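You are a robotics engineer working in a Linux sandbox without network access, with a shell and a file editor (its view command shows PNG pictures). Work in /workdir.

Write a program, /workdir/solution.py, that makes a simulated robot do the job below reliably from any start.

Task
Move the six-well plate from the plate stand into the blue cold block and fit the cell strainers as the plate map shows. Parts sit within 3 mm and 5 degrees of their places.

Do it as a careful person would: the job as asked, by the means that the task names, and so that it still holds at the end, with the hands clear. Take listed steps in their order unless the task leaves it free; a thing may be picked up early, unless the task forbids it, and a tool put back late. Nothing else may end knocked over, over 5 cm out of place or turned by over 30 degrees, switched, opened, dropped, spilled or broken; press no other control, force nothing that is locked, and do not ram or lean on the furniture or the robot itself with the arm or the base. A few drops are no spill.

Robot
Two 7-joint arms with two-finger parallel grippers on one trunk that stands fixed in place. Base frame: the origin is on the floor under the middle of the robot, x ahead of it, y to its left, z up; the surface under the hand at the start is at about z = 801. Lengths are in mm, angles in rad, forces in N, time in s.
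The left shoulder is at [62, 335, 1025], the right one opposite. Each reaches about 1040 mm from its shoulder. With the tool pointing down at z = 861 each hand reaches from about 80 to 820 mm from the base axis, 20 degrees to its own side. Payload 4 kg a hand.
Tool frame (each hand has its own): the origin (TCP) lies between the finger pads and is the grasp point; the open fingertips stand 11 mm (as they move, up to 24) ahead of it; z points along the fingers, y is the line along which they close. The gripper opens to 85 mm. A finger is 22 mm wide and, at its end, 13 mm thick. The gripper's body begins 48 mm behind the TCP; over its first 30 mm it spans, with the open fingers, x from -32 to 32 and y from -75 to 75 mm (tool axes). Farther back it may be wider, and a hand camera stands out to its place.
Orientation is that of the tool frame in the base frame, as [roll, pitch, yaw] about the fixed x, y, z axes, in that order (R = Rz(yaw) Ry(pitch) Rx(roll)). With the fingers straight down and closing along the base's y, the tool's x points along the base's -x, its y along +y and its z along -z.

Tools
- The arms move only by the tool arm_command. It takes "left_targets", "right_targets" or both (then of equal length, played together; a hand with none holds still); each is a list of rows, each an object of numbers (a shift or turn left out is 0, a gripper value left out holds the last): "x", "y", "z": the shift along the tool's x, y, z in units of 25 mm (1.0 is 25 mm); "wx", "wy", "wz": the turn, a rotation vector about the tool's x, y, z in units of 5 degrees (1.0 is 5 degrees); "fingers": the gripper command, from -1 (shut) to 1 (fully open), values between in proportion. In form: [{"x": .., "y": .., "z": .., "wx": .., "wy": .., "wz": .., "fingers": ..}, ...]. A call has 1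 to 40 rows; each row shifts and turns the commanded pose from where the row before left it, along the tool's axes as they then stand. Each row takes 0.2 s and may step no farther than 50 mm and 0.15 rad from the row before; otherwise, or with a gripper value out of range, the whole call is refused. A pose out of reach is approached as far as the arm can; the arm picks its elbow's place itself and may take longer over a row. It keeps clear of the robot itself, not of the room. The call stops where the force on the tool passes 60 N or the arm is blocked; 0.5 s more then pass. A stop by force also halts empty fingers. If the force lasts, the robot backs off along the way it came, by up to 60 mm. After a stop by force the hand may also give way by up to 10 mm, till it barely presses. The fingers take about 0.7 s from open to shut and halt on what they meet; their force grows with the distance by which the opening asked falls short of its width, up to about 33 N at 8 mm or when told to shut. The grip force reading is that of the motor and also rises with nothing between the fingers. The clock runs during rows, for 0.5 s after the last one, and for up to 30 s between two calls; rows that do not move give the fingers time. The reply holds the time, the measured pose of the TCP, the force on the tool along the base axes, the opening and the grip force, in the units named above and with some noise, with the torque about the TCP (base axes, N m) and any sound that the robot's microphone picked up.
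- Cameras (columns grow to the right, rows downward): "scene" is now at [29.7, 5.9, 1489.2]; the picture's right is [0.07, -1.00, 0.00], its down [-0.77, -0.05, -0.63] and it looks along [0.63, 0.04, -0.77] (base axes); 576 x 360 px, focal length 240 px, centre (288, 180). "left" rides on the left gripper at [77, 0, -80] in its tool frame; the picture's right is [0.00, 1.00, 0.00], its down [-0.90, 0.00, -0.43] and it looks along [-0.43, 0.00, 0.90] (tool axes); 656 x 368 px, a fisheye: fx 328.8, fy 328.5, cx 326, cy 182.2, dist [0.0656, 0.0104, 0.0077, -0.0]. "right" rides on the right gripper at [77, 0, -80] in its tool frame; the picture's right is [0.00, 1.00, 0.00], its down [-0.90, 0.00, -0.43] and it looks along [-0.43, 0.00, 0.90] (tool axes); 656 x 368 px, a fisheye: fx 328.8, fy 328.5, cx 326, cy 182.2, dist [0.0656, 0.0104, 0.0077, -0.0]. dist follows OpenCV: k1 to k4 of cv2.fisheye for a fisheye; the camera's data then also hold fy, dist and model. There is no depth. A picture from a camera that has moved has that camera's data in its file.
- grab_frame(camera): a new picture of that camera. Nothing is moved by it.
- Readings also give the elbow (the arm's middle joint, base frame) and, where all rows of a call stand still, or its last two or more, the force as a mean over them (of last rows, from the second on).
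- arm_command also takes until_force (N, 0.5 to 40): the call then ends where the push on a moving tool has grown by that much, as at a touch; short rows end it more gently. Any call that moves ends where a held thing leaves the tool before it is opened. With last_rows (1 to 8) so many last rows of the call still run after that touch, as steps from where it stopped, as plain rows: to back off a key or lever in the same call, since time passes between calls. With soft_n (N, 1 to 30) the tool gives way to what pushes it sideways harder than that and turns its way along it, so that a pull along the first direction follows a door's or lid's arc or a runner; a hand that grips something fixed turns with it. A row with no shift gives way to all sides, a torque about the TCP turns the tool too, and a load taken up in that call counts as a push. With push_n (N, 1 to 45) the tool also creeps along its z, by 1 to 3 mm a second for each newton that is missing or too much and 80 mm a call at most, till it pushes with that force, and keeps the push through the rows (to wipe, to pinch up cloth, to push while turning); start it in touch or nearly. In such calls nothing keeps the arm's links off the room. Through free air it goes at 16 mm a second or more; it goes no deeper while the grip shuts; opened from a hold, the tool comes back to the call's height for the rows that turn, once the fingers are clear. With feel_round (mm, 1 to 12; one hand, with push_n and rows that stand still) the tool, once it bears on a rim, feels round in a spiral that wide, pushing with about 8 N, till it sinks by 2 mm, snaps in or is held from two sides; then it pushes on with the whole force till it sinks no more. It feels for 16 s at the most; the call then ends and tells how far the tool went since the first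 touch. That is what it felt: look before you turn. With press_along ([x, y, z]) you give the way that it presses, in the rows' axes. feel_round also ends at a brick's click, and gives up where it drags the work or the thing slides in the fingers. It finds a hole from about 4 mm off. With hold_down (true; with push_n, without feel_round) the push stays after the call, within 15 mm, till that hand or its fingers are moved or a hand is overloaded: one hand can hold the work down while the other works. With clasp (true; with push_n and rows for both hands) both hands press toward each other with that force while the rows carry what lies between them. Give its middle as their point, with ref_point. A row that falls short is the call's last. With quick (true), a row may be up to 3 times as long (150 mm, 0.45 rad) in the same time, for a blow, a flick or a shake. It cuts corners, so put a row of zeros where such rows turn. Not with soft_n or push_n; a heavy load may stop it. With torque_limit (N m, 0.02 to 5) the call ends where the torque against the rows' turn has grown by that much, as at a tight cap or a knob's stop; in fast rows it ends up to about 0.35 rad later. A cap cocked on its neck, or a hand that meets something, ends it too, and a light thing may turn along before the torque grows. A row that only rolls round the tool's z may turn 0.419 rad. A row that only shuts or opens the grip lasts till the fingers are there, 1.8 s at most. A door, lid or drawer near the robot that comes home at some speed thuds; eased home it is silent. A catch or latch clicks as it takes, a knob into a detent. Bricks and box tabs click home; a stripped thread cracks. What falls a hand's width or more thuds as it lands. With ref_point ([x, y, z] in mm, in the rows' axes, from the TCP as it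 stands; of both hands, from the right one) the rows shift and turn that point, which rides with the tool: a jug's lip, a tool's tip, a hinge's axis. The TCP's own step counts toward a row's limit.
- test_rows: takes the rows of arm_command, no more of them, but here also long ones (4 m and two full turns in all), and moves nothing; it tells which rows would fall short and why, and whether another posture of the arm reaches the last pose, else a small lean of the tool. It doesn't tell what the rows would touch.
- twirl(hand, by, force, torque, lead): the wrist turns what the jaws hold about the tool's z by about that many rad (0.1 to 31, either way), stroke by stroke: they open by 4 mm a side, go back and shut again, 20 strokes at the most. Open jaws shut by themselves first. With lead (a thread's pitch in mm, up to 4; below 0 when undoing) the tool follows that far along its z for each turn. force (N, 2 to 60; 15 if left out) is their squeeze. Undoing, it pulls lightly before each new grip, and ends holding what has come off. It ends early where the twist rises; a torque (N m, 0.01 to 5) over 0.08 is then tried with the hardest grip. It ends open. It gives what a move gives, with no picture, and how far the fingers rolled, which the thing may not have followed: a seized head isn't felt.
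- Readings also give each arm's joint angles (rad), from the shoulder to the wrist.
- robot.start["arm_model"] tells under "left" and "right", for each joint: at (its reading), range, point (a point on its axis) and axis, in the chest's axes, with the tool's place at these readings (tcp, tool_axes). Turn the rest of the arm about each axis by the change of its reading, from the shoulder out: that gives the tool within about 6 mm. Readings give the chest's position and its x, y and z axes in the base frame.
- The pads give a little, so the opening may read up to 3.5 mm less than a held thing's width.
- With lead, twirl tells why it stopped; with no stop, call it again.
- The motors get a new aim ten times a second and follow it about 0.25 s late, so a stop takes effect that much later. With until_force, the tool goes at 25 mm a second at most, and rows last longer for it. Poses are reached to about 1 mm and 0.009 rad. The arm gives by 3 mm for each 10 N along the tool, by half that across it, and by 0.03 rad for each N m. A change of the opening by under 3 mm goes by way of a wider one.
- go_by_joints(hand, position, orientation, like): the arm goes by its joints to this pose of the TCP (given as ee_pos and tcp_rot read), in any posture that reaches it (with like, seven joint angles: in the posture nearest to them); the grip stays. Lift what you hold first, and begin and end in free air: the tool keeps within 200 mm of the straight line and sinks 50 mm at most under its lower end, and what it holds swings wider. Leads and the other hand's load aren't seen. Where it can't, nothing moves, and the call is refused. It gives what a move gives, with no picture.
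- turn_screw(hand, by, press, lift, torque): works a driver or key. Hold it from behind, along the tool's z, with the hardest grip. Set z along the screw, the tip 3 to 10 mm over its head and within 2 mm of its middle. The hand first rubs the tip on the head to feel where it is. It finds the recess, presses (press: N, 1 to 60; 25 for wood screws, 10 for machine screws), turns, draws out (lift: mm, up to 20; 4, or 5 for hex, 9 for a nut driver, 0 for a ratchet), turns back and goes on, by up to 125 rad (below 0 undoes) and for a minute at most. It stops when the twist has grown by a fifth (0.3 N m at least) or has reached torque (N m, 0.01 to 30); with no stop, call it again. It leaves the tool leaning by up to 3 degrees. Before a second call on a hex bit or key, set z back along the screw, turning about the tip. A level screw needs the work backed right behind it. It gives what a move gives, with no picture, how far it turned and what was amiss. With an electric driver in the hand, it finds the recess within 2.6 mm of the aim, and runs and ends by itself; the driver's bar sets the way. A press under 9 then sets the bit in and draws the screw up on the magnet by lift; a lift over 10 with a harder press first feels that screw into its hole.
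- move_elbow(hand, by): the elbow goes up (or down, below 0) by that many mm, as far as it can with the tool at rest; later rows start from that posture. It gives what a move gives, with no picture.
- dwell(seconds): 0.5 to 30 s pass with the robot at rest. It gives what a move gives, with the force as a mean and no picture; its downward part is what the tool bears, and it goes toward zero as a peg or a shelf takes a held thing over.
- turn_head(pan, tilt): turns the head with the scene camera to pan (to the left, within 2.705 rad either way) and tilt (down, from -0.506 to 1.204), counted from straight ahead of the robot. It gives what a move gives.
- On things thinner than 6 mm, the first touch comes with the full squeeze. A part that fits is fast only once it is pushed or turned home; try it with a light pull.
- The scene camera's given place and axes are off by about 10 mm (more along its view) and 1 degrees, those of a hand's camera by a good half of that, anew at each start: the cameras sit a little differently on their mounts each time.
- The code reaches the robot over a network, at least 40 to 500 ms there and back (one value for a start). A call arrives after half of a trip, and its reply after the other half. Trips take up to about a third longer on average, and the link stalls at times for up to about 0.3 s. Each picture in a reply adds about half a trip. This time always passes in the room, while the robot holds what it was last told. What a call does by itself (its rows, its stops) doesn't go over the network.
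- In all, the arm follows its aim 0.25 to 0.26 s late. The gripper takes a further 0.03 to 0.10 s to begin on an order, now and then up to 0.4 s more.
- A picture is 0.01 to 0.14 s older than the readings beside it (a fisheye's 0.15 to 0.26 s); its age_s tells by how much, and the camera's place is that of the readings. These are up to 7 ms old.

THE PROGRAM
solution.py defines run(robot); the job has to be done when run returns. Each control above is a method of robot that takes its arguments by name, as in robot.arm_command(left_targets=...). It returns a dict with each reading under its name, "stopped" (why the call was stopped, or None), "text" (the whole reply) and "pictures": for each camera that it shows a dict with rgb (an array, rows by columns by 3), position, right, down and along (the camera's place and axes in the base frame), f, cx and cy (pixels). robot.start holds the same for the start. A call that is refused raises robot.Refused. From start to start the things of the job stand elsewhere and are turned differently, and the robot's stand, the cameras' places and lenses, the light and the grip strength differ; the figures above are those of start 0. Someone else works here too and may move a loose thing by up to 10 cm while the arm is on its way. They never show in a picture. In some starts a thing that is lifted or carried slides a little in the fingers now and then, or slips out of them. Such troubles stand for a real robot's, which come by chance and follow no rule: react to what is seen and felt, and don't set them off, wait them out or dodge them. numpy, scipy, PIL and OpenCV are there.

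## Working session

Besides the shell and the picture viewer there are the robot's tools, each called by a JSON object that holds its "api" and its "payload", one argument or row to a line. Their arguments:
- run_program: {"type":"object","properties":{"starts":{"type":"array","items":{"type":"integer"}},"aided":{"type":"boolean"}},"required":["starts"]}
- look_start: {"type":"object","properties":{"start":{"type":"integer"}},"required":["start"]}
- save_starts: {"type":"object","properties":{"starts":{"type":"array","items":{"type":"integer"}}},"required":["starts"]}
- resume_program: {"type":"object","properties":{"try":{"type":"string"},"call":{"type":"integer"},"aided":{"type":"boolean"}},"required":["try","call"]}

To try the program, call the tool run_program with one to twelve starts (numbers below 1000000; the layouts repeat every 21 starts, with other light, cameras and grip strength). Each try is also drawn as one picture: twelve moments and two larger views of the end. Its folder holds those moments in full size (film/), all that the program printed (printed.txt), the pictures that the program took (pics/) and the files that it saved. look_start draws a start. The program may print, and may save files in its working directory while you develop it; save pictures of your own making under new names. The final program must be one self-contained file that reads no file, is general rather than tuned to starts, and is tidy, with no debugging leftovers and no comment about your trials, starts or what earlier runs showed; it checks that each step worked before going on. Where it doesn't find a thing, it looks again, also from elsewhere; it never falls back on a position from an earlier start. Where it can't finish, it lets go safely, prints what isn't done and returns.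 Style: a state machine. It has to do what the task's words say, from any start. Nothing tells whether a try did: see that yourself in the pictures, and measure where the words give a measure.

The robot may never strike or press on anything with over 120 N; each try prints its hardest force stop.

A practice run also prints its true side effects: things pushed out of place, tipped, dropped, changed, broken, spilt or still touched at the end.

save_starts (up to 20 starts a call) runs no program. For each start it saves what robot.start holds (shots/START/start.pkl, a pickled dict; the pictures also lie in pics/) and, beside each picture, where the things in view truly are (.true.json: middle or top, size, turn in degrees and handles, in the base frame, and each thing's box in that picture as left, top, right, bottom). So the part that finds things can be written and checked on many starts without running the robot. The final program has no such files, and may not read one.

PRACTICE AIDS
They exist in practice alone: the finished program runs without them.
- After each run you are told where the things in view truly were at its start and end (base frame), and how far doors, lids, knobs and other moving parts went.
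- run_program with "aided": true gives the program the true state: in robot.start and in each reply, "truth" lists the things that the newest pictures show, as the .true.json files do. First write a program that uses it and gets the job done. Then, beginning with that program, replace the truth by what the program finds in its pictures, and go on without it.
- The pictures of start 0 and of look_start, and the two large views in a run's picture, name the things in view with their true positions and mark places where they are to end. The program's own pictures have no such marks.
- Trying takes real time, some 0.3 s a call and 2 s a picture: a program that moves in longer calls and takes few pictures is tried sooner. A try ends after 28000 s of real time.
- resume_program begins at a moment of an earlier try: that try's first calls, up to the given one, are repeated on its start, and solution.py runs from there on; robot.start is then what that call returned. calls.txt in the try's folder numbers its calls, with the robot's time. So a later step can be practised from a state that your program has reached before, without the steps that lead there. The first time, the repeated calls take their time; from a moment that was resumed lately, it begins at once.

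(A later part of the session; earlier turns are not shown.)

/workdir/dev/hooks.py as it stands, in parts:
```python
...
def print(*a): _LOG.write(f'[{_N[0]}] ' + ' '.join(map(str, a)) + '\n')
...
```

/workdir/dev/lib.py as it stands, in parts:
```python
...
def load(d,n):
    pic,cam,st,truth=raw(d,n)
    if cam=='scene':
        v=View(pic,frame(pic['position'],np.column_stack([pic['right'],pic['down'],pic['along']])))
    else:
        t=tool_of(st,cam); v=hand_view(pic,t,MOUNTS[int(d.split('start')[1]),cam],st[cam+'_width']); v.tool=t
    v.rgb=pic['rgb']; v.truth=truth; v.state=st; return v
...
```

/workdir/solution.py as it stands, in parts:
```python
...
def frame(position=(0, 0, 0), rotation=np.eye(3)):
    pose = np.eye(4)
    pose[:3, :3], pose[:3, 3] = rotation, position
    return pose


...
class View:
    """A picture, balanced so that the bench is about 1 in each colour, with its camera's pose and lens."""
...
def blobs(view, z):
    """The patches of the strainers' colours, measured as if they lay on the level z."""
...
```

View /workdir/pics/ends.png

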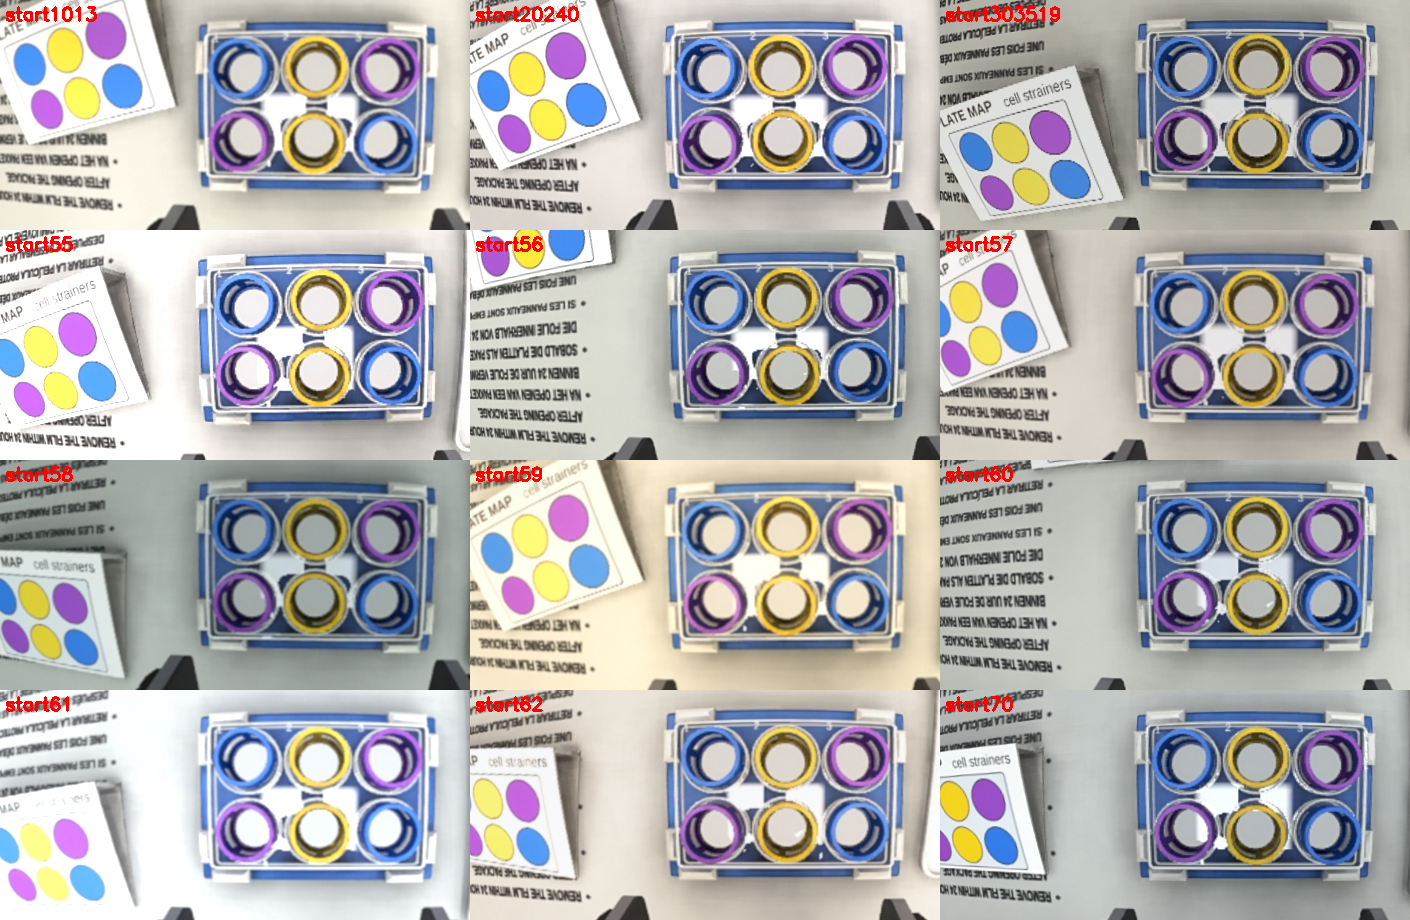

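View /workdir/pics/z55.png

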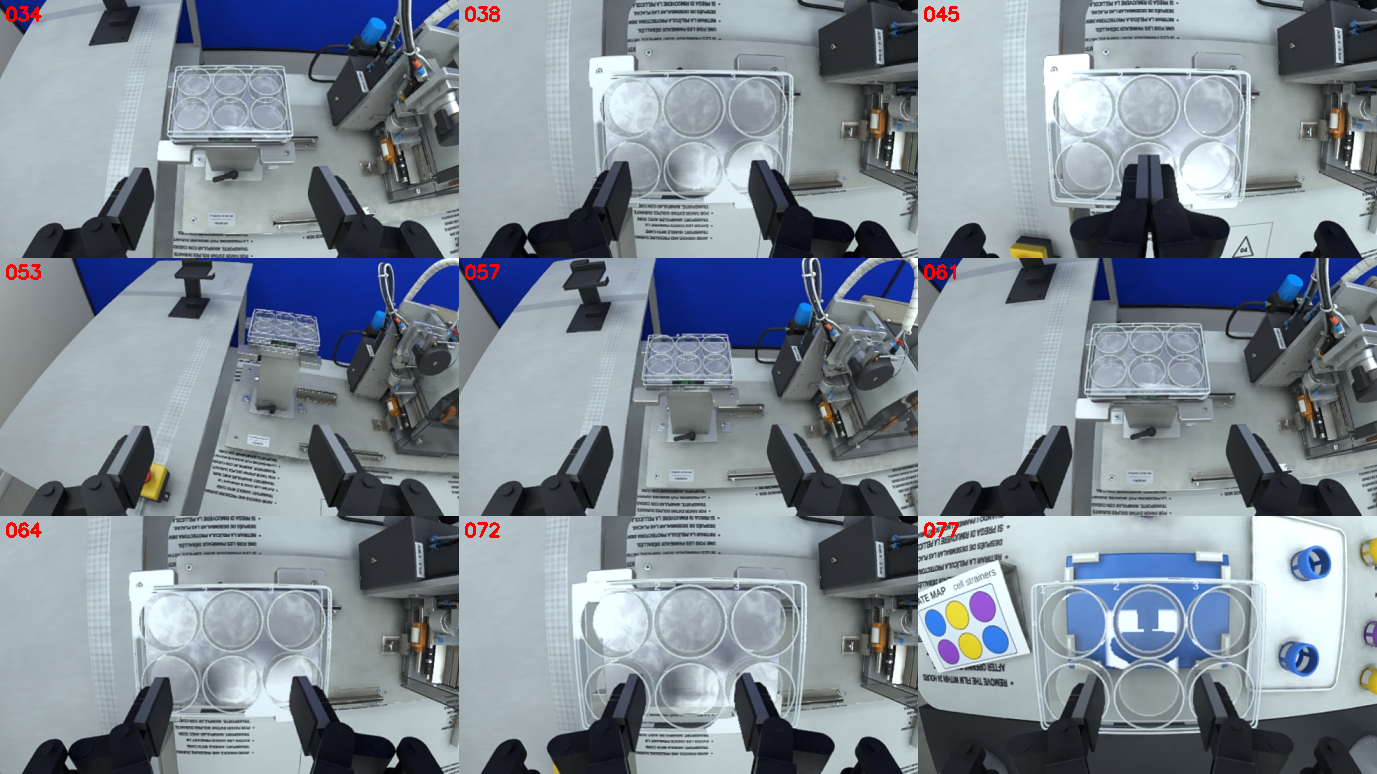

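View /workdir/pics/rep.png

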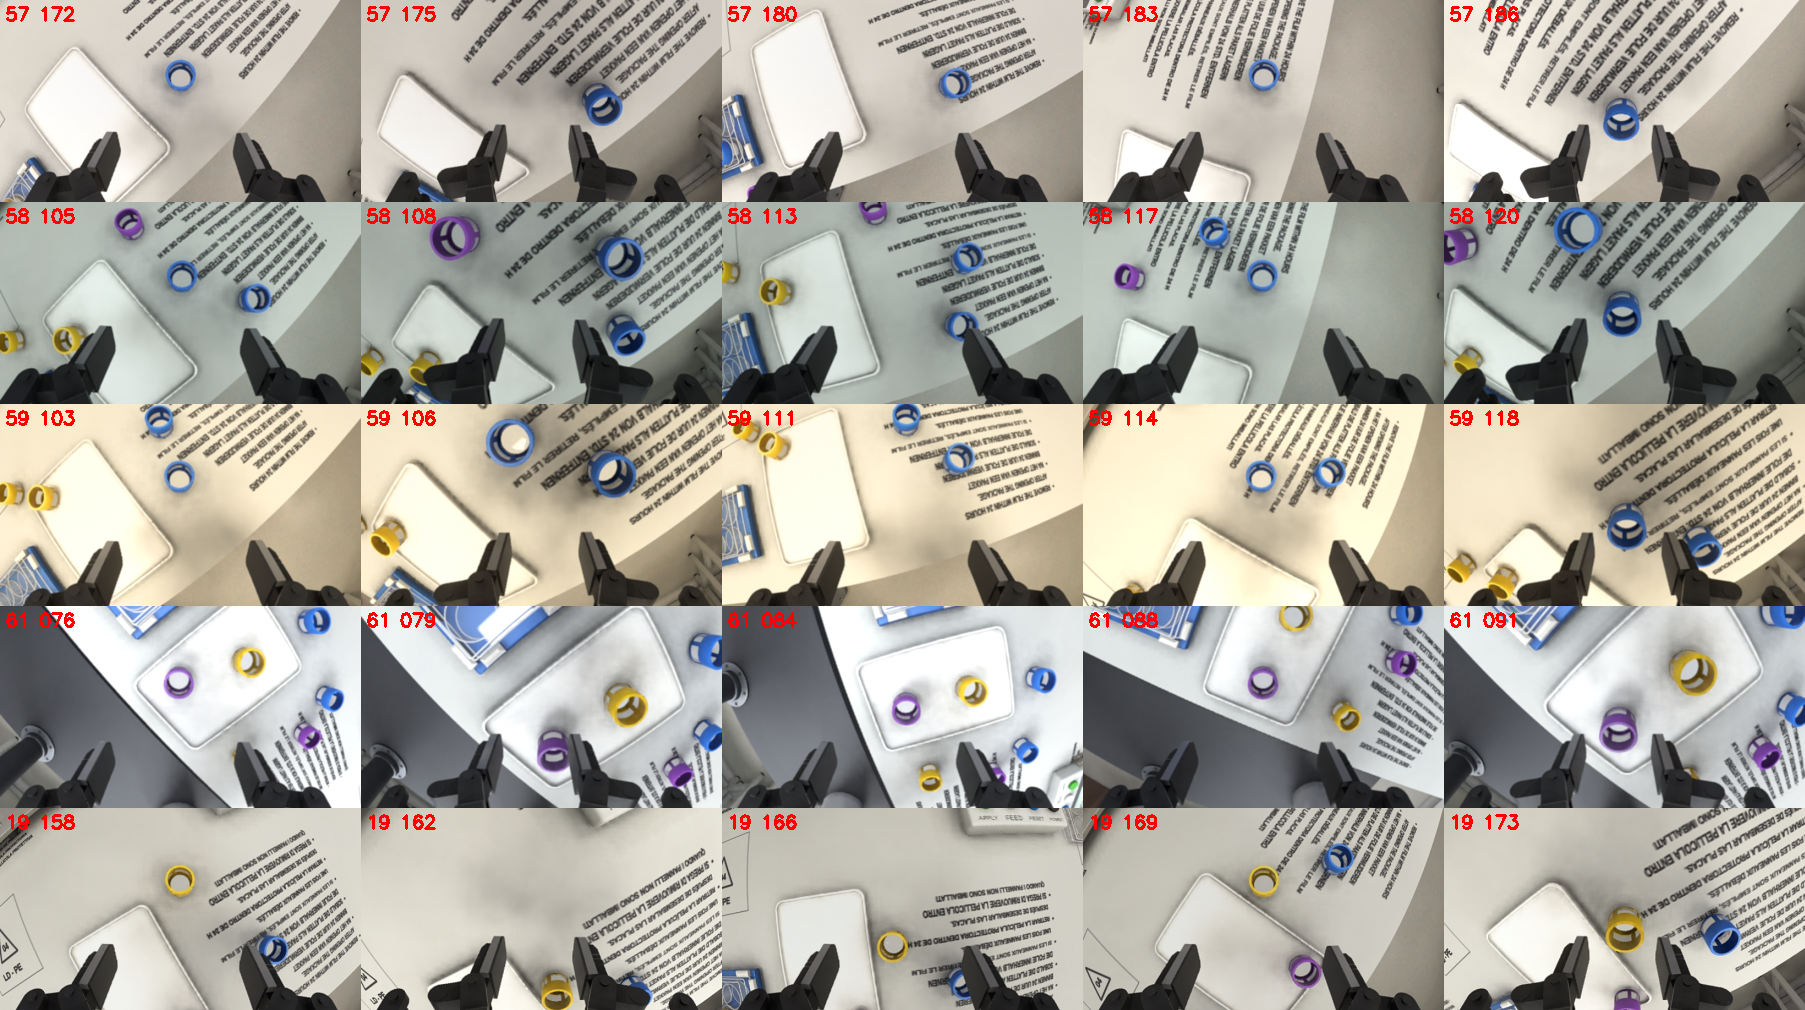

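```bash
cd /workdir && python - <<'E'
import json,cv2,numpy as np,importlib.util
sp=importlib.util.spec_from_file_location('s','solution.py'); s=importlib.util.module_from_spec(sp); sp.loader.exec_module(s)
for n in ('076','079','084','088','091'):
    j=json.load(open(f'runs/021_start61/pics/{n}_right.json')); j['rgb']=cv2.imread(f'runs/021_start61/pics/{n}_right.png')[...,::-1]
    v=s.View(j,s.frame(j['position'],np.column_stack([j['right'],j['down'],j['along']])))
    print(n,[(b.colour,b.middle[:2].round().tolist()) for b in s.blobs(v,820) if 18<b.diameter<60 and b.middle[1]>-150 and b.middle[1]<-30 and b.middle[0]<380])
E
rm -rf __pycache__
```

```text
076 [('yellow', [335.0, -109.0]), ('purple', [260.0, -80.0])]
079 [('yellow', [335.0, -110.0]), ('purple', [256.0, -112.0])]
084 [('yellow', [336.0, -111.0]), ('purple', [257.0, -113.0])]
088 [('yellow', [333.0, -108.0]), ('purple', [257.0, -108.0])]
091 [('yellow', [335.0, -109.0]), ('purple', [256.0, -111.0])]
```

{"api": "run_program", "payload": {
  "starts": [2111,2112,2113,2118,77711,77712,77713,77718,420014,630013,840000,999999]
}}

```text
start 2111: the program ran to its end; ended at 326 s after 198 calls; force stops 0; side effects: none; picture: runs/022_start2111/film.png
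truly, at the start (base frame, mm): six-well plate with thermometer strip middle [793.0, 260.0, 1059.0], turned -90.0 degrees; cell strainer middle [275.0, -101.0, 818.0], turned 2.0 degrees; cell strainer middle [419.0, 24.0, 814.0], turned 26.0 degrees; cell strainer middle [372.0, -72.0, 818.0], turned 100.0 degrees; cell strainer middle [434.0, 127.0, 814.0], turned 35.0 degrees; cell strainer middle [439.0, -71.0, 814.0], turned -161.0 degrees; cell strainer middle [424.0, -234.0, 814.0], turned -90.0 degrees; print head lever middle [700.0, -108.0, 994.0], turned to -0.0 degrees (shut 0.0, open 85.0); strainer tray middle [329.0, -110.0, 804.0], turned -90.0 degrees; cold block middle [310.0, 60.0, 811.0], turned -90.0 degrees; plate map middle [426.0, 255.0, 816.0], turned -62.0 degrees; ribbon take-up knob middle [773.0, -138.0, 1053.0], turned to 0.0 degrees (shut 0.0, open 360.0)
truly, at the end (base frame, mm): six-well plate with thermometer strip middle [310.0, 58.0, 825.0], turned -90.0 degrees; cell strainer middle [329.0, 98.0, 833.0], turned 0.0 degrees; cell strainer middle [292.0, 20.0, 833.0], turned -18.0 degrees; cell strainer middle [330.0, 59.0, 833.0], turned 60.0 degrees; cell strainer middle [290.0, 58.0, 833.0], turned -82.0 degrees; cell strainer middle [291.0, 97.0, 833.0], turned 165.0 degrees; cell strainer middle [331.0, 19.0, 833.0], turned -150.0 degrees; cold block middle [311.0, 58.0, 811.0], turned -90.0 degrees; strainer tray middle [329.0, -110.0, 804.0], turned -90.0 degrees; plate map middle [426.0, 255.0, 816.0], turned -62.0 degrees; emergency stop button middle [525.0, 481.0, 897.0], slid to 0.0 (shut 0.0, open 6.0)
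truly, parts that move: print head lever turns from 0 (shut) to 85 (open) degrees: -0 at the start, -0 to -0 on the way, -0 at the end; ribbon take-up knob turns from 0 (shut) to 360 (open) degrees: 0 at the start, 0 to 0 on the way, 0 at the end; labeller power switch turns from 0 (shut) to 60 (open) degrees: 60 at the start, 60 to 60 on the way, 60 at the end; reset button slides from 0 (shut) to 4 (open) mm: -0 at the start, -0 to -0 on the way, -0 at the end; feed button slides from 0 (shut) to 4 (open) mm: -0 at the start, -0 to -0 on the way, -0 at the end; apply button slides from 0 (shut) to 4 (open) mm: -0 at the start, -0 to -0 on the way, -0 at the end; printer cover turns from 0 (shut) to 165 (open) degrees: -0 at the start, -0 to -0 on the way, -0 at the end; ribbon supply knob turns from 0 (shut) to 360 (open) degrees: 0 at the start, 0 to 0 on the way, 0 at the end
get ready
find block
read map
A1 blue, A2 yellow, A3 purple, B1 purple, B2 yellow, B3 blue
find plate
take plate
carry plate
seat plate
check plate
inspect wells
find strainers
take strainer
seat strainer
inspect wells
take strainer
seat strainer
inspect wells
take strainer
seat strainer
inspect wells
take strainer
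seat strainer
inspect wells
take strainer
seat strainer
inspect wells
take strainer
seat strainer
inspect wells
finish
The plate sits in the cold block, with its strainers as the map shows.

start 2112: the program ran to its end; ended at 257 s after 187 calls; force stops 0; side effects: none; picture: runs/022_start2112/film.png
truly, at the start (base frame, mm): six-well plate with thermometer strip middle [743.0, 210.0, 1059.0], turned -90.0 degrees; cell strainer middle [247.0, -259.0, 814.0], turned 34.0 degrees; cell strainer middle [369.0, -5.0, 814.0], turned -118.0 degrees; cell strainer middle [293.0, -147.0, 818.0], turned -27.0 degrees; cell strainer middle [222.0, -185.0, 818.0], turned -91.0 degrees; cell strainer middle [394.0, -85.0, 814.0], turned 89.0 degrees; cell strainer middle [322.0, -260.0, 814.0], turned 105.0 degrees; print head lever middle [650.0, -158.0, 994.0], turned to -0.0 degrees (shut 0.0, open 85.0); ribbon take-up knob middle [723.0, -188.0, 1053.0], turned to 0.0 degrees (shut 0.0, open 360.0); plate map middle [297.0, 188.0, 816.0], turned -116.0 degrees; strainer tray middle [262.0, -148.0, 804.0], turned -90.0 degrees; printer cover middle [673.0, -337.0, 1012.0], turned to -0.0 degrees (shut 0.0, open 165.0); cold block middle [260.0, 10.0, 811.0], turned -90.0 degrees; ribbon supply knob middle [725.0, -281.0, 1054.0], turned to 0.0 degrees (shut 0.0, open 360.0); plate stand nest middle [742.0, 210.0, 1018.0], slid to -0.0 (shut 0.0, open 25.0)
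truly, at the end (base frame, mm): six-well plate with thermometer strip middle [261.0, 10.0, 825.0], turned -90.0 degrees; cell strainer middle [281.0, 49.0, 833.0], turned 58.0 degrees; cell strainer middle [242.0, -29.0, 833.0], turned -165.0 degrees; cell strainer middle [242.0, 10.0, 833.0], turned -134.0 degrees; cell strainer middle [281.0, 11.0, 833.0], turned -135.0 degrees; cell strainer middle [242.0, 49.0, 833.0], turned 52.0 degrees; cell strainer middle [280.0, -29.0, 833.0], turned 44.0 degrees; cold block middle [260.0, 10.0, 811.0], turned -90.0 degrees; strainer tray middle [262.0, -148.0, 804.0], turned -90.0 degrees; plate map middle [297.0, 188.0, 816.0], turned -116.0 degrees; emergency stop button middle [475.0, 431.0, 897.0], slid to 0.0 (shut 0.0, open 6.0)
truly, parts that move: print head lever turns from 0 (shut) to 85 (open) degrees: -0 at the start, -0 to -0 on the way, -0 at the end; ribbon take-up knob turns from 0 (shut) to 360 (open) degrees: 0 at the start, 0 to 0 on the way, 0 at the end; printer cover turns from 0 (shut) to 165 (open) degrees: -0 at the start, -0 to -0 on the way, -0 at the end; ribbon supply knob turns from 0 (shut) to 360 (open) degrees: 0 at the start, 0 to 0 on the way, 0 at the end; plate stand nest slides from 0 (shut) to 25 (open) mm: -0 at the start, -0 to -0 on the way, -0 at the end; labeller power switch turns from 0 (shut) to 60 (open) degrees: 60 at the start, 60 to 60 on the way, 60 at the end; reset button slides from 0 (shut) to 4 (open) mm: -0 at the start, -0 to -0 on the way, -0 at the end; feed button slides from 0 (shut) to 4 (open) mm: -0 at the start, -0 to -0 on the way, -0 at the end
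get ready
find block
read map
A1 blue, A2 yellow, A3 purple, B1 purple, B2 yellow, B3 blue
find plate
take plate
carry plate
seat plate
check plate
inspect wells
find strainers
take strainer
seat strainer
inspect wells
take strainer
seat strainer
inspect wells
take strainer
seat strainer
inspect wells
take strainer
seat strainer
inspect wells
take strainer
seat strainer
inspect wells
take strainer
seat strainer
inspect wells
finish
The plate sits in the cold block, with its strainers as the map shows.

start 2113: the program ran to its end; ended at 268 s after 198 calls; force stops 0; side effects: none; picture: runs/022_start2113/film.png
truly, at the start (base frame, mm): six-well plate with thermometer strip middle [793.0, 260.0, 1059.0], turned -90.0 degrees; cell strainer middle [359.0, -100.0, 818.0], turned 14.0 degrees; cell strainer middle [266.0, -87.0, 818.0], turned -171.0 degrees; cell strainer middle [233.0, -219.0, 814.0], turned -155.0 degrees; cell strainer middle [388.0, -210.0, 814.0], turned -166.0 degrees; cell strainer middle [290.0, -217.0, 814.0], turned 3.0 degrees; cell strainer middle [416.0, 60.0, 814.0], turned -95.0 degrees; print head lever middle [700.0, -108.0, 994.0], turned to -0.0 degrees (shut 0.0, open 85.0); strainer tray middle [320.0, -100.0, 804.0], turned -93.0 degrees; plate map middle [304.0, 255.0, 816.0], turned -80.0 degrees; cold block middle [310.0, 60.0, 811.0], turned -90.0 degrees
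truly, at the end (base frame, mm): six-well plate with thermometer strip middle [311.0, 59.0, 825.0], turned -90.0 degrees; cell strainer middle [331.0, 98.0, 833.0], turned 21.0 degrees; cell strainer middle [291.0, 21.0, 833.0], turned 138.0 degrees; cell strainer middle [331.0, 59.0, 833.0], turned 171.0 degrees; cell strainer middle [292.0, 60.0, 833.0], turned 97.0 degrees; cell strainer middle [330.0, 21.0, 833.0], turned -69.0 degrees; cell strainer middle [292.0, 99.0, 833.0], turned -142.0 degrees; cold block middle [310.0, 60.0, 811.0], turned -90.0 degrees; strainer tray middle [320.0, -100.0, 804.0], turned -93.0 degrees; plate map middle [304.0, 255.0, 816.0], turned -80.0 degrees; emergency stop button middle [525.0, 481.0, 897.0], slid to 0.0 (shut 0.0, open 6.0)
truly, parts that move: print head lever turns from 0 (shut) to 85 (open) degrees: -0 at the start, -0 to -0 on the way, -0 at the end; labeller power switch turns from 0 (shut) to 60 (open) degrees: 60 at the start, 60 to 60 on the way, 60 at the end; reset button slides from 0 (shut) to 4 (open) mm: -0 at the start, -0 to -0 on the way, -0 at the end; feed button slides from 0 (shut) to 4 (open) mm: -0 at the start, -0 to -0 on the way, -0 at the end; apply button slides from 0 (shut) to 4 (open) mm: -0 at the start, -0 to -0 on the way, -0 at the end; printer cover turns from 0 (shut) to 165 (open) degrees: -0 at the start, -0 to -0 on the way, -0 at the end; ribbon supply knob turns from 0 (shut) to 360 (open) degrees: 0 at the start, 0 to 0 on the way, 0 at the end; emergency stop button slides from 0 (shut) to 6 (open) mm: 0 at the start, 0 to 0 on the way, 0 at the end
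get ready
find block
read map
A1 blue, A2 yellow, A3 purple, B1 purple, B2 yellow, B3 blue
find plate
take plate
carry plate
seat plate
check plate
inspect wells
find strainers
take strainer
seat strainer
inspect wells
take strainer
seat strainer
inspect wells
take strainer
seat strainer
inspect wells
take strainer
seat strainer
inspect wells
take strainer
seat strainer
inspect wells
take strainer
seat strainer
inspect wells
finish
The plate sits in the cold block, with its strainers as the map shows.

start 2118: the program ran to its end; ended at 287 s after 200 calls; force stops 0; side effects: none; picture: runs/022_start2118/film.png
truly, at the start (base frame, mm): six-well plate with thermometer strip middle [730.0, 391.0, 1059.0], turned -45.0 degrees; cell strainer middle [731.0, -317.0, 814.0], turned 170.0 degrees; cell strainer middle [651.0, -340.0, 814.0], turned 149.0 degrees; cell strainer middle [639.0, -16.0, 814.0], turned 62.0 degrees; cell strainer middle [721.0, -137.0, 818.0], turned 82.0 degrees; cell strainer middle [615.0, -282.0, 814.0], turned 133.0 degrees; cell strainer middle [653.0, -85.0, 814.0], turned 70.0 degrees; emergency stop button middle [385.0, 358.0, 897.0], slid to 0.0 (shut 0.0, open 6.0)
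truly, at the end (base frame, mm): six-well plate with thermometer strip middle [530.0, -92.0, 825.0], turned -45.0 degrees; cell strainer middle [516.0, -51.0, 833.0], turned -107.0 degrees; cell strainer middle [543.0, -134.0, 833.0], turned -165.0 degrees; cell strainer middle [516.0, -107.0, 833.0], turned 56.0 degrees; cell strainer middle [543.0, -78.0, 833.0], turned 111.0 degrees; cell strainer middle [572.0, -106.0, 833.0], turned 128.0 degrees; cell strainer middle [488.0, -78.0, 833.0], turned 91.0 degrees; cold block middle [530.0, -92.0, 811.0], turned -45.0 degrees; strainer tray middle [684.0, -196.0, 804.0], turned -45.0 degrees; plate map middle [550.0, 56.0, 816.0], turned -46.0 degrees; emergency stop button middle [385.0, 358.0, 897.0], slid to 0.0 (shut 0.0, open 6.0); height clamp lever middle [698.0, 436.0, 978.0], turned to 0.0 degrees (shut 0.0, open 80.0)
truly, parts that move: emergency stop button slides from 0 (shut) to 6 (open) mm: 0 at the start, 0 to 0 on the way, 0 at the end; plate stand nest slides from 0 (shut) to 25 (open) mm: -0 at the start, -0 to -0 on the way, -0 at the end; height clamp lever turns from 0 (shut) to 80 (open) degrees: 0 at the start, 0 to 0 on the way, 0 at the end; plate stand column slides from 0 (shut) to 10 (open) mm: 0 at the start, 0 to 0 on the way, 0 at the end; front foot clamp lever turns from 0 (shut) to 80 (open) degrees: 0 at the start, 0 to 0 on the way, 0 at the end; print head lever turns from 0 (shut) to 85 (open) degrees: -0 at the start, -0 to -0 on the way, -0 at the end; applicator swing arm turns from 0 (shut) to 104 (open) degrees: -0 at the start, -0 to -0 on the way, -0 at the end; applicator pad slides from 0 (shut) to 90 (open) mm: 0 at the start, 0 to 0 on the way, 0 at the end
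get ready
find block
read map
A1 blue, A2 yellow, A3 purple, B1 purple, B2 yellow, B3 blue
find plate
take plate
carry plate
seat plate
check plate
inspect wells
find strainers
take strainer
take strainer
take strainer
seat strainer
inspect wells
take strainer
seat strainer
inspect wells
take strainer
seat strainer
inspect wells
take strainer
seat strainer
inspect wells
take strainer
seat strainer
inspect wells
take strainer
seat strainer
inspect wells
finish
The plate sits in the cold block, with its strainers as the map shows.

start 77711: the program ran to its end; ended at 330 s after 190 calls; force stops 0; side effects: none; picture: runs/022_start77711/film.png
truly, at the start (base frame, mm): six-well plate with thermometer strip middle [793.0, 260.0, 1059.0], turned -90.0 degrees; cell strainer middle [275.0, -101.0, 818.0], turned 2.0 degrees; cell strainer middle [419.0, 24.0, 814.0], turned 26.0 degrees; cell strainer middle [372.0, -72.0, 818.0], turned 100.0 degrees; cell strainer middle [434.0, 127.0, 814.0], turned 35.0 degrees; cell strainer middle [439.0, -71.0, 814.0], turned -161.0 degrees; cell strainer middle [424.0, -234.0, 814.0], turned -90.0 degrees; print head lever middle [700.0, -108.0, 994.0], turned to -0.0 degrees (shut 0.0, open 85.0); strainer tray middle [329.0, -110.0, 804.0], turned -90.0 degrees; cold block middle [310.0, 60.0, 811.0], turned -90.0 degrees; plate map middle [426.0, 255.0, 816.0], turned -62.0 degrees; ribbon take-up knob middle [773.0, -138.0, 1053.0], turned to 0.0 degrees (shut 0.0, open 360.0)
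truly, at the end (base frame, mm): six-well plate with thermometer strip middle [311.0, 61.0, 825.0], turned -90.0 degrees; cell strainer middle [330.0, 99.0, 833.0], turned -1.0 degrees; cell strainer middle [292.0, 22.0, 833.0], turned -19.0 degrees; cell strainer middle [330.0, 61.0, 833.0], turned 60.0 degrees; cell strainer middle [292.0, 61.0, 833.0], turned -83.0 degrees; cell strainer middle [292.0, 99.0, 833.0], turned 164.0 degrees; cell strainer middle [330.0, 23.0, 833.0], turned -150.0 degrees; cold block middle [310.0, 60.0, 811.0], turned -90.0 degrees; strainer tray middle [329.0, -110.0, 804.0], turned -90.0 degrees; plate map middle [426.0, 255.0, 816.0], turned -62.0 degrees; emergency stop button middle [525.0, 481.0, 897.0], slid to 0.0 (shut 0.0, open 6.0)
truly, parts that move: print head lever turns from 0 (shut) to 85 (open) degrees: -0 at the start, -0 to -0 on the way, -0 at the end; ribbon take-up knob turns from 0 (shut) to 360 (open) degrees: 0 at the start, 0 to 0 on the way, 0 at the end; labeller power switch turns from 0 (shut) to 60 (open) degrees: 60 at the start, 60 to 60 on the way, 60 at the end; reset button slides from 0 (shut) to 4 (open) mm: -0 at the start, -0 to -0 on the way, -0 at the end; feed button slides from 0 (shut) to 4 (open) mm: -0 at the start, -0 to -0 on the way, -0 at the end; apply button slides from 0 (shut) to 4 (open) mm: -0 at the start, -0 to -0 on the way, -0 at the end; printer cover turns from 0 (shut) to 165 (open) degrees: -0 at the start, -0 to -0 on the way, -0 at the end; ribbon supply knob turns from 0 (shut) to 360 (open) degrees: 0 at the start, 0 to 0 on the way, 0 at the end
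get ready
find block
read map
A1 blue, A2 yellow, A3 purple, B1 purple, B2 yellow, B3 blue
find plate
take plate
carry plate
seat plate
check plate
inspect wells
find strainers
take strainer
seat strainer
inspect wells
take strainer
seat strainer
inspect wells
take strainer
seat strainer
inspect wells
take strainer
seat strainer
inspect wells
take strainer
seat strainer
inspect wells
take strainer
seat strainer
inspect wells
finish
The plate sits in the cold block, with its strainers as the map shows.

start 77712: the program ran to its end; ended at 262 s after 197 calls; force stops 0; side effects: none; picture: runs/022_start77712/film.png
truly, at the start (base frame, mm): six-well plate with thermometer strip middle [743.0, 210.0, 1059.0], turned -90.0 degrees; cell strainer middle [247.0, -259.0, 814.0], turned 34.0 degrees; cell strainer middle [369.0, -5.0, 814.0], turned -118.0 degrees; cell strainer middle [293.0, -147.0, 818.0], turned -27.0 degrees; cell strainer middle [222.0, -185.0, 818.0], turned -91.0 degrees; cell strainer middle [394.0, -85.0, 814.0], turned 89.0 degrees; cell strainer middle [322.0, -260.0, 814.0], turned 105.0 degrees; print head lever middle [650.0, -158.0, 994.0], turned to -0.0 degrees (shut 0.0, open 85.0); ribbon take-up knob middle [723.0, -188.0, 1053.0], turned to 0.0 degrees (shut 0.0, open 360.0); plate map middle [297.0, 188.0, 816.0], turned -116.0 degrees; strainer tray middle [262.0, -148.0, 804.0], turned -90.0 degrees; printer cover middle [673.0, -337.0, 1012.0], turned to -0.0 degrees (shut 0.0, open 165.0); cold block middle [260.0, 10.0, 811.0], turned -90.0 degrees; ribbon supply knob middle [725.0, -281.0, 1054.0], turned to 0.0 degrees (shut 0.0, open 360.0); plate stand nest middle [742.0, 210.0, 1018.0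], slid to -0.0 (shut 0.0, open 25.0)
truly, at the end (base frame, mm): six-well plate with thermometer strip middle [260.0, 9.0, 825.0], turned -90.0 degrees; cell strainer middle [280.0, 48.0, 833.0], turned 59.0 degrees; cell strainer middle [241.0, -30.0, 833.0], turned -165.0 degrees; cell strainer middle [241.0, 8.0, 833.0], turned -133.0 degrees; cell strainer middle [280.0, 8.0, 833.0], turned -135.0 degrees; cell strainer middle [240.0, 49.0, 833.0], turned 52.0 degrees; cell strainer middle [280.0, -31.0, 833.0], turned 45.0 degrees; cold block middle [260.0, 10.0, 811.0], turned -90.0 degrees; strainer tray middle [262.0, -148.0, 804.0], turned -90.0 degrees; plate map middle [297.0, 188.0, 816.0], turned -116.0 degrees; emergency stop button middle [475.0, 431.0, 897.0], slid to 0.0 (shut 0.0, open 6.0)
truly, parts that move: print head lever turns from 0 (shut) to 85 (open) degrees: -0 at the start, -0 to -0 on the way, -0 at the end; ribbon take-up knob turns from 0 (shut) to 360 (open) degrees: 0 at the start, 0 to 0 on the way, 0 at the end; printer cover turns from 0 (shut) to 165 (open) degrees: -0 at the start, -0 to -0 on the way, -0 at the end; ribbon supply knob turns from 0 (shut) to 360 (open) degrees: 0 at the start, 0 to 0 on the way, 0 at the end; plate stand nest slides from 0 (shut) to 25 (open) mm: -0 at the start, -0 to -0 on the way, -0 at the end; labeller power switch turns from 0 (shut) to 60 (open) degrees: 60 at the start, 60 to 60 on the way, 60 at the end; reset button slides from 0 (shut) to 4 (open) mm: -0 at the start, -0 to -0 on the way, -0 at the end; feed button slides from 0 (shut) to 4 (open) mm: -0 at the start, -0 to -0 on the way, -0 at the end
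get ready
find block
read map
A1 blue, A2 yellow, A3 purple, B1 purple, B2 yellow, B3 blue
find plate
take plate
carry plate
seat plate
check plate
inspect wells
find strainers
take strainer
seat strainer
inspect wells
take strainer
seat strainer
inspect wells
take strainer
seat strainer
inspect wells
take strainer
seat strainer
inspect wells
take strainer
seat strainer
inspect wells
take strainer
seat strainer
inspect wells
finish
The plate sits in the cold block, with its strainers as the map shows.

start 77713: the program ran to its end; ended at 298 s after 200 calls; force stops 0; side effects: none; picture: runs/022_start77713/film.png
truly, at the start (base frame, mm): six-well plate with thermometer strip middle [793.0, 260.0, 1059.0], turned -90.0 degrees; cell strainer middle [359.0, -100.0, 818.0], turned 14.0 degrees; cell strainer middle [266.0, -87.0, 818.0], turned -171.0 degrees; cell strainer middle [233.0, -219.0, 814.0], turned -155.0 degrees; cell strainer middle [388.0, -210.0, 814.0], turned -166.0 degrees; cell strainer middle [290.0, -217.0, 814.0], turned 3.0 degrees; cell strainer middle [416.0, 60.0, 814.0], turned -95.0 degrees; print head lever middle [700.0, -108.0, 994.0], turned to -0.0 degrees (shut 0.0, open 85.0); strainer tray middle [320.0, -100.0, 804.0], turned -93.0 degrees
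truly, at the end (base frame, mm): six-well plate with thermometer strip middle [311.0, 59.0, 825.0], turned -90.0 degrees; cell strainer middle [331.0, 98.0, 833.0], turned 21.0 degrees; cell strainer middle [291.0, 21.0, 833.0], turned 137.0 degrees; cell strainer middle [331.0, 59.0, 833.0], turned 170.0 degrees; cell strainer middle [290.0, 59.0, 833.0], turned 105.0 degrees; cell strainer middle [331.0, 20.0, 833.0], turned -70.0 degrees; cell strainer middle [291.0, 97.0, 833.0], turned -142.0 degrees; cold block middle [310.0, 60.0, 811.0], turned -90.0 degrees; strainer tray middle [320.0, -100.0, 804.0], turned -93.0 degrees; plate map middle [304.0, 255.0, 816.0], turned -80.0 degrees; emergency stop button middle [525.0, 481.0, 897.0], slid to 0.0 (shut 0.0, open 6.0)
truly, parts that move: print head lever turns from 0 (shut) to 85 (open) degrees: -0 at the start, -0 to -0 on the way, -0 at the end; labeller power switch turns from 0 (shut) to 60 (open) degrees: 60 at the start, 60 to 60 on the way, 60 at the end; reset button slides from 0 (shut) to 4 (open) mm: -0 at the start, -0 to -0 on the way, -0 at the end; feed button slides from 0 (shut) to 4 (open) mm: -0 at the start, -0 to -0 on the way, -0 at the end; apply button slides from 0 (shut) to 4 (open) mm: -0 at the start, -0 to -0 on the way, -0 at the end; printer cover turns from 0 (shut) to 165 (open) degrees: -0 at the start, -0 to -0 on the way, -0 at the end; ribbon supply knob turns from 0 (shut) to 360 (open) degrees: 0 at the start, 0 to 0 on the way, 0 at the end; emergency stop button slides from 0 (shut) to 6 (open) mm: 0 at the start, 0 to 0 on the way, 0 at the end
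get ready
find block
read map
A1 blue, A2 yellow, A3 purple, B1 purple, B2 yellow, B3 blue
find plate
take plate
carry plate
seat plate
the cold block is no longer where it was
recover
carry plate
seat plate
check plate
inspect wells
find strainers
take strainer
seat strainer
inspect wells
take strainer
seat strainer
inspect wells
take strainer
seat strainer
inspect wells
take strainer
seat strainer
inspect wells
take strainer
seat strainer
inspect wells
take strainer
seat strainer
inspect wells
finish
The plate sits in the cold block, with its strainers as the map shows.

start 77718: the program ran to its end; ended at 319 s after 201 calls; force stops 0; side effects: none; picture: runs/022_start77718/film.png
truly, at the start (base frame, mm): six-well plate with thermometer strip middle [730.0, 392.0, 1059.0], turned -45.0 degrees; cell strainer middle [731.0, -317.0, 814.0], turned 170.0 degrees; cell strainer middle [651.0, -339.0, 814.0], turned 149.0 degrees; cell strainer middle [639.0, -15.0, 814.0], turned 62.0 degrees; cell strainer middle [721.0, -137.0, 818.0], turned 82.0 degrees; cell strainer middle [615.0, -282.0, 814.0], turned 133.0 degrees; cell strainer middle [653.0, -84.0, 814.0], turned 70.0 degrees; emergency stop button middle [385.0, 358.0, 897.0], slid to 0.0 (shut 0.0, open 6.0)
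truly, at the end (base frame, mm): six-well plate with thermometer strip middle [531.0, -92.0, 825.0], turned -45.0 degrees; cell strainer middle [518.0, -51.0, 833.0], turned -101.0 degrees; cell strainer middle [545.0, -132.0, 833.0], turned -165.0 degrees; cell strainer middle [518.0, -105.0, 833.0], turned 34.0 degrees; cell strainer middle [546.0, -78.0, 833.0], turned 113.0 degrees; cell strainer middle [573.0, -105.0, 833.0], turned 129.0 degrees; cell strainer middle [491.0, -78.0, 833.0], turned 91.0 degrees; cold block middle [530.0, -92.0, 811.0], turned -45.0 degrees; plate map middle [550.0, 56.0, 816.0], turned -46.0 degrees; strainer tray middle [684.0, -195.0, 804.0], turned -45.0 degrees; emergency stop button middle [385.0, 358.0, 897.0], slid to 0.0 (shut 0.0, open 6.0); height clamp lever middle [698.0, 436.0, 978.0], turned to 0.0 degrees (shut 0.0, open 80.0)
truly, parts that move: emergency stop button slides from 0 (shut) to 6 (open) mm: 0 at the start, 0 to 0 on the way, 0 at the end; plate stand nest slides from 0 (shut) to 25 (open) mm: -0 at the start, -0 to -0 on the way, -0 at the end; height clamp lever turns from 0 (shut) to 80 (open) degrees: 0 at the start, 0 to 0 on the way, 0 at the end; plate stand column slides from 0 (shut) to 10 (open) mm: 0 at the start, 0 to 0 on the way, 0 at the end; front foot clamp lever turns from 0 (shut) to 80 (open) degrees: 0 at the start, 0 to 0 on the way, 0 at the end; print head lever turns from 0 (shut) to 85 (open) degrees: -0 at the start, -0 to -0 on the way, -0 at the end; wing screw turns from 0 (shut) to 180 (open) degrees: 0 at the start, 0 to 0 on the way, 0 at the end; applicator swing arm turns from 0 (shut) to 104 (open) degrees: -0 at the start, -0 to -0 on the way, -0 at the end
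get ready
find block
read map
A1 blue, A2 yellow, A3 purple, B1 purple, B2 yellow, B3 blue
find plate
take plate
carry plate
seat plate
check plate
inspect wells
find strainers
take strainer
seat strainer
inspect wells
take strainer
seat strainer
inspect wells
take strainer
seat strainer
inspect wells
take strainer
seat strainer
inspect wells
take strainer
take strainer
take strainer
seat strainer
inspect wells
take strainer
seat strainer
inspect wells
finish
The plate sits in the cold block, with its strainers as the map shows.

start 420014: the program ran to its end; ended at 326 s after 200 calls; force stops 0; side effects: none; picture: runs/022_start420014/film.png
truly, at the start (base frame, mm): six-well plate with thermometer strip middle [843.0, 210.0, 1059.0], turned -90.0 degrees; cell strainer middle [497.0, -273.0, 814.0], turned 112.0 degrees; cell strainer middle [386.0, -273.0, 814.0], turned -128.0 degrees; cell strainer middle [467.0, -7.0, 814.0], turned 60.0 degrees; cell strainer middle [380.0, -135.0, 818.0], turned 135.0 degrees; cell strainer middle [497.0, -72.0, 814.0], turned 120.0 degrees; cell strainer middle [356.0, -195.0, 818.0], turned -176.0 degrees; cold block middle [360.0, 10.0, 811.0], turned -90.0 degrees; strainer tray middle [379.0, -160.0, 804.0], turned -90.0 degrees; plate map middle [458.0, 202.0, 816.0], turned -88.0 degrees
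truly, at the end (base frame, mm): six-well plate with thermometer strip middle [359.0, 10.0, 825.0], turned -90.0 degrees; cell strainer middle [378.0, 49.0, 833.0], turned 150.0 degrees; cell strainer middle [339.0, -29.0, 833.0], turned -139.0 degrees; cell strainer middle [340.0, 10.0, 833.0], turned -47.0 degrees; cell strainer middle [380.0, 11.0, 833.0], turned 104.0 degrees; cell strainer middle [380.0, -29.0, 833.0], turned 49.0 degrees; cell strainer middle [340.0, 49.0, 833.0], turned 158.0 degrees; cold block middle [360.0, 10.0, 811.0], turned -90.0 degrees; strainer tray middle [379.0, -160.0, 804.0], turned -90.0 degrees; plate map middle [458.0, 202.0, 816.0], turned -88.0 degrees; emergency stop button middle [575.0, 431.0, 897.0], slid to 0.0 (shut 0.0, open 6.0)
truly, parts that move: labeller power switch turns from 0 (shut) to 60 (open) degrees: 60 at the start, 60 to 60 on the way, 60 at the end; reset button slides from 0 (shut) to 4 (open) mm: -0 at the start, -0 to -0 on the way, -0 at the end; feed button slides from 0 (shut) to 4 (open) mm: -0 at the start, -0 to -0 on the way, -0 at the end; apply button slides from 0 (shut) to 4 (open) mm: -0 at the start, -0 to -0 on the way, -0 at the end; printer cover turns from 0 (shut) to 165 (open) degrees: -0 at the start, -0 to -0 on the way, -0 at the end; emergency stop button slides from 0 (shut) to 6 (open) mm: 0 at the start, 0 to 0 on the way, 0 at the end; plate stand nest slides from 0 (shut) to 25 (open) mm: -0 at the start, -0 to -0 on the way, -0 at the end; height clamp lever turns from 0 (shut) to 80 (open) degrees: 0 at the start, 0 to 0 on the way, 0 at the end
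get ready
find block
read map
A1 blue, A2 yellow, A3 purple, B1 purple, B2 yellow, B3 blue
find plate
take plate
carry plate
seat plate
check plate
inspect wells
find strainers
take strainer
take strainer
take strainer
seat strainer
inspect wells
take strainer
seat strainer
inspect wells
take strainer
seat strainer
inspect wells
take strainer
seat strainer
inspect wells
take strainer
seat strainer
inspect wells
take strainer
seat strainer
inspect wells
finish
The plate sits in the cold block, with its strainers as the map shows.

start 630013: the program ran to its end; ended at 325 s after 199 calls; force stops 0; side effects: none; picture: runs/022_start630013/film.png
truly, at the start (base frame, mm): six-well plate with thermometer strip middle [793.0, 260.0, 1059.0], turned -90.0 degrees; cell strainer middle [359.0, -100.0, 818.0], turned 14.0 degrees; cell strainer middle [266.0, -87.0, 818.0], turned -171.0 degrees; cell strainer middle [233.0, -219.0, 814.0], turned -155.0 degrees; cell strainer middle [388.0, -210.0, 814.0], turned -166.0 degrees; cell strainer middle [290.0, -217.0, 814.0], turned 3.0 degrees; cell strainer middle [416.0, 60.0, 814.0], turned -95.0 degrees; plate map middle [304.0, 255.0, 816.0], turned -80.0 degrees; print head lever middle [700.0, -108.0, 994.0], turned to -0.0 degrees (shut 0.0, open 85.0); cold block middle [310.0, 60.0, 811.0], turned -90.0 degrees; strainer tray middle [320.0, -100.0, 804.0], turned -93.0 degrees
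truly, at the end (base frame, mm): six-well plate with thermometer strip middle [309.0, 58.0, 825.0], turned -91.0 degrees; cell strainer middle [328.0, 96.0, 833.0], turned 33.0 degrees; cell strainer middle [290.0, 19.0, 833.0], turned 136.0 degrees; cell strainer middle [328.0, 57.0, 833.0], turned 164.0 degrees; cell strainer middle [291.0, 59.0, 833.0], turned 98.0 degrees; cell strainer middle [328.0, 19.0, 833.0], turned -70.0 degrees; cell strainer middle [290.0, 97.0, 833.0], turned -150.0 degrees; cold block middle [310.0, 58.0, 811.0], turned -91.0 degrees; strainer tray middle [320.0, -100.0, 804.0], turned -93.0 degrees; plate map middle [304.0, 255.0, 816.0], turned -80.0 degrees; emergency stop button middle [525.0, 481.0, 897.0], slid to 0.0 (shut 0.0, open 6.0)
truly, parts that move: print head lever turns from 0 (shut) to 85 (open) degrees: -0 at the start, -0 to -0 on the way, -0 at the end; labeller power switch turns from 0 (shut) to 60 (open) degrees: 60 at the start, 60 to 60 on the way, 60 at the end; reset button slides from 0 (shut) to 4 (open) mm: -0 at the start, -0 to -0 on the way, -0 at the end; feed button slides from 0 (shut) to 4 (open) mm: -0 at the start, -0 to -0 on the way, -0 at the end; apply button slides from 0 (shut) to 4 (open) mm: -0 at the start, -0 to -0 on the way, -0 at the end; printer cover turns from 0 (shut) to 165 (open) degrees: -0 at the start, -0 to -0 on the way, -0 at the end; ribbon supply knob turns from 0 (shut) to 360 (open) degrees: 0 at the start, 0 to 0 on the way, 0 at the end; emergency stop button slides from 0 (shut) to 6 (open) mm: 0 at the start, 0 to 0 on the way, 0 at the end
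get ready
find block
read map
A1 blue, A2 yellow, A3 purple, B1 purple, B2 yellow, B3 blue
find plate
take plate
carry plate
seat plate
check plate
inspect wells
find strainers
take strainer
seat strainer
inspect wells
take strainer
seat strainer
inspect wells
take strainer
seat strainer
inspect wells
take strainer
seat strainer
inspect wells
take strainer
seat strainer
inspect wells
take strainer
seat strainer
inspect wells
finish
The plate sits in the cold block, with its strainers as the map shows.

start 840000: the program ran to its end; ended at 310 s after 214 calls; force stops 0; side effects: none; picture: runs/022_start840000/film.png
truly, at the start (base frame, mm): six-well plate with thermometer strip middle [793.0, 260.0, 1059.0], turned -90.0 degrees; cell strainer middle [448.0, -32.0, 814.0], turned -32.0 degrees; cell strainer middle [303.0, -223.0, 814.0], turned 50.0 degrees; cell strainer middle [411.0, 165.0, 814.0], turned 117.0 degrees; cell strainer middle [447.0, -120.0, 814.0], turned 11.0 degrees; cell strainer middle [216.0, 35.0, 814.0], turned 87.0 degrees; cell strainer middle [401.0, -275.0, 814.0], turned -39.0 degrees; cold block middle [310.0, 60.0, 811.0], turned -90.0 degrees; strainer tray middle [329.0, -110.0, 804.0], turned -90.0 degrees; print head lever middle [700.0, -108.0, 994.0], turned to -0.0 degrees (shut 0.0, open 85.0)
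truly, at the end (base frame, mm): six-well plate with thermometer strip middle [310.0, 61.0, 825.0], turned -90.0 degrees; cell strainer middle [291.0, 23.0, 833.0], turned -71.0 degrees; cell strainer middle [330.0, 101.0, 833.0], turned 70.0 degrees; cell strainer middle [291.0, 61.0, 833.0], turned -5.0 degrees; cell strainer middle [330.0, 61.0, 833.0], turned -17.0 degrees; cell strainer middle [292.0, 100.0, 833.0], turned 50.0 degrees; cell strainer middle [330.0, 22.0, 833.0], turned -97.0 degrees; cold block middle [310.0, 60.0, 811.0], turned -90.0 degrees; plate map middle [280.0, 245.0, 816.0], turned -81.0 degrees; strainer tray middle [329.0, -110.0, 804.0], turned -90.0 degrees; emergency stop button middle [525.0, 481.0, 897.0], slid to 0.0 (shut 0.0, open 6.0)
truly, parts that move: print head lever turns from 0 (shut) to 85 (open) degrees: -0 at the start, -0 to -0 on the way, -0 at the end; labeller power switch turns from 0 (shut) to 60 (open) degrees: 60 at the start, 60 to 60 on the way, 60 at the end; reset button slides from 0 (shut) to 4 (open) mm: -0 at the start, -0 to -0 on the way, -0 at the end; feed button slides from 0 (shut) to 4 (open) mm: -0 at the start, -0 to -0 on the way, -0 at the end; apply button slides from 0 (shut) to 4 (open) mm: -0 at the start, -0 to -0 on the way, -0 at the end; printer cover turns from 0 (shut) to 165 (open) degrees: -0 at the start, -0 to -0 on the way, -0 at the end; emergency stop button slides from 0 (shut) to 6 (open) mm: 0 at the start, 0 to 0 on the way, 0 at the end; plate stand nest slides from 0 (shut) to 25 (open) mm: -0 at the start, -0 to -0 on the way, -0 at the end
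get ready
find block
read map
A1 blue, A2 yellow, A3 purple, B1 purple, B2 yellow, B3 blue
find plate
take plate
carry plate
the left arm was stopped: stopped in row 19 (left hand): the held thing left the tool; the commanded pose is now the measured one
recover
find plate
take plate
carry plate
seat plate
check plate
inspect wells
find strainers
take strainer
take strainer
seat strainer
inspect wells
take strainer
seat strainer
inspect wells
take strainer
seat strainer
inspect wells
take strainer
seat strainer
inspect wells
take strainer
seat strainer
inspect wells
take strainer
seat strainer
inspect wells
finish
The plate sits in the cold block, with its strainers as the map shows.

start 999999: the program ran to its end; ended at 268 s after 196 calls; force stops 0; side effects: none; picture: runs/022_start999999/film.png
truly, at the start (base frame, mm): six-well plate with thermometer strip middle [793.0, 260.0, 1059.0], turned -90.0 degrees; cell strainer middle [448.0, -32.0, 814.0], turned -32.0 degrees; cell strainer middle [303.0, -223.0, 814.0], turned 50.0 degrees; cell strainer middle [411.0, 165.0, 814.0], turned 117.0 degrees; cell strainer middle [447.0, -120.0, 814.0], turned 11.0 degrees; cell strainer middle [216.0, 35.0, 814.0], turned 87.0 degrees; cell strainer middle [401.0, -275.0, 814.0], turned -39.0 degrees; cold block middle [310.0, 60.0, 811.0], turned -90.0 degrees; strainer tray middle [329.0, -110.0, 804.0], turned -90.0 degrees; print head lever middle [700.0, -108.0, 994.0], turned to -0.0 degrees (shut 0.0, open 85.0); plate map middle [280.0, 245.0, 816.0], turned -81.0 degrees
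truly, at the end (base frame, mm): six-well plate with thermometer strip middle [309.0, 59.0, 825.0], turned -90.0 degrees; cell strainer middle [289.0, 20.0, 833.0], turned -71.0 degrees; cell strainer middle [329.0, 98.0, 833.0], turned 70.0 degrees; cell strainer middle [290.0, 59.0, 833.0], turned -5.0 degrees; cell strainer middle [328.0, 59.0, 833.0], turned -17.0 degrees; cell strainer middle [329.0, 19.0, 833.0], turned 3.0 degrees; cell strainer middle [290.0, 98.0, 833.0], turned -44.0 degrees; cold block middle [310.0, 60.0, 811.0], turned -90.0 degrees; strainer tray middle [329.0, -110.0, 804.0], turned -90.0 degrees; plate map middle [280.0, 245.0, 816.0], turned -81.0 degrees; emergency stop button middle [525.0, 481.0, 897.0], slid to 0.0 (shut 0.0, open 6.0)
truly, parts that move: print head lever turns from 0 (shut) to 85 (open) degrees: -0 at the start, -0 to -0 on the way, -0 at the end; labeller power switch turns from 0 (shut) to 60 (open) degrees: 60 at the start, 60 to 60 on the way, 60 at the end; reset button slides from 0 (shut) to 4 (open) mm: -0 at the start, -0 to -0 on the way, -0 at the end; feed button slides from 0 (shut) to 4 (open) mm: -0 at the start, -0 to -0 on the way, -0 at the end; apply button slides from 0 (shut) to 4 (open) mm: -0 at the start, -0 to -0 on the way, -0 at the end; printer cover turns from 0 (shut) to 165 (open) degrees: -0 at the start, -0 to -0 on the way, -0 at the end; ribbon supply knob turns from 0 (shut) to 360 (open) degrees: 0 at the start, 0 to 0 on the way, 0 at the end; emergency stop button slides from 0 (shut) to 6 (open) mm: 0 at the start, 0 to 0 on the way, 0 at the end
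get ready
find block
read map
A1 blue, A2 yellow, A3 purple, B1 purple, B2 yellow, B3 blue
find plate
take plate
carry plate
seat plate
check plate
inspect wells
find strainers
take strainer
take strainer
take strainer
seat strainer
inspect wells
take strainer
seat strainer
inspect wells
take strainer
seat strainer
inspect wells
take strainer
seat strainer
inspect wells
take strainer
seat strainer
inspect wells
take strainer
seat strainer
inspect wells
finish
The plate sits in the cold block, with its strainers as the map shows.
```

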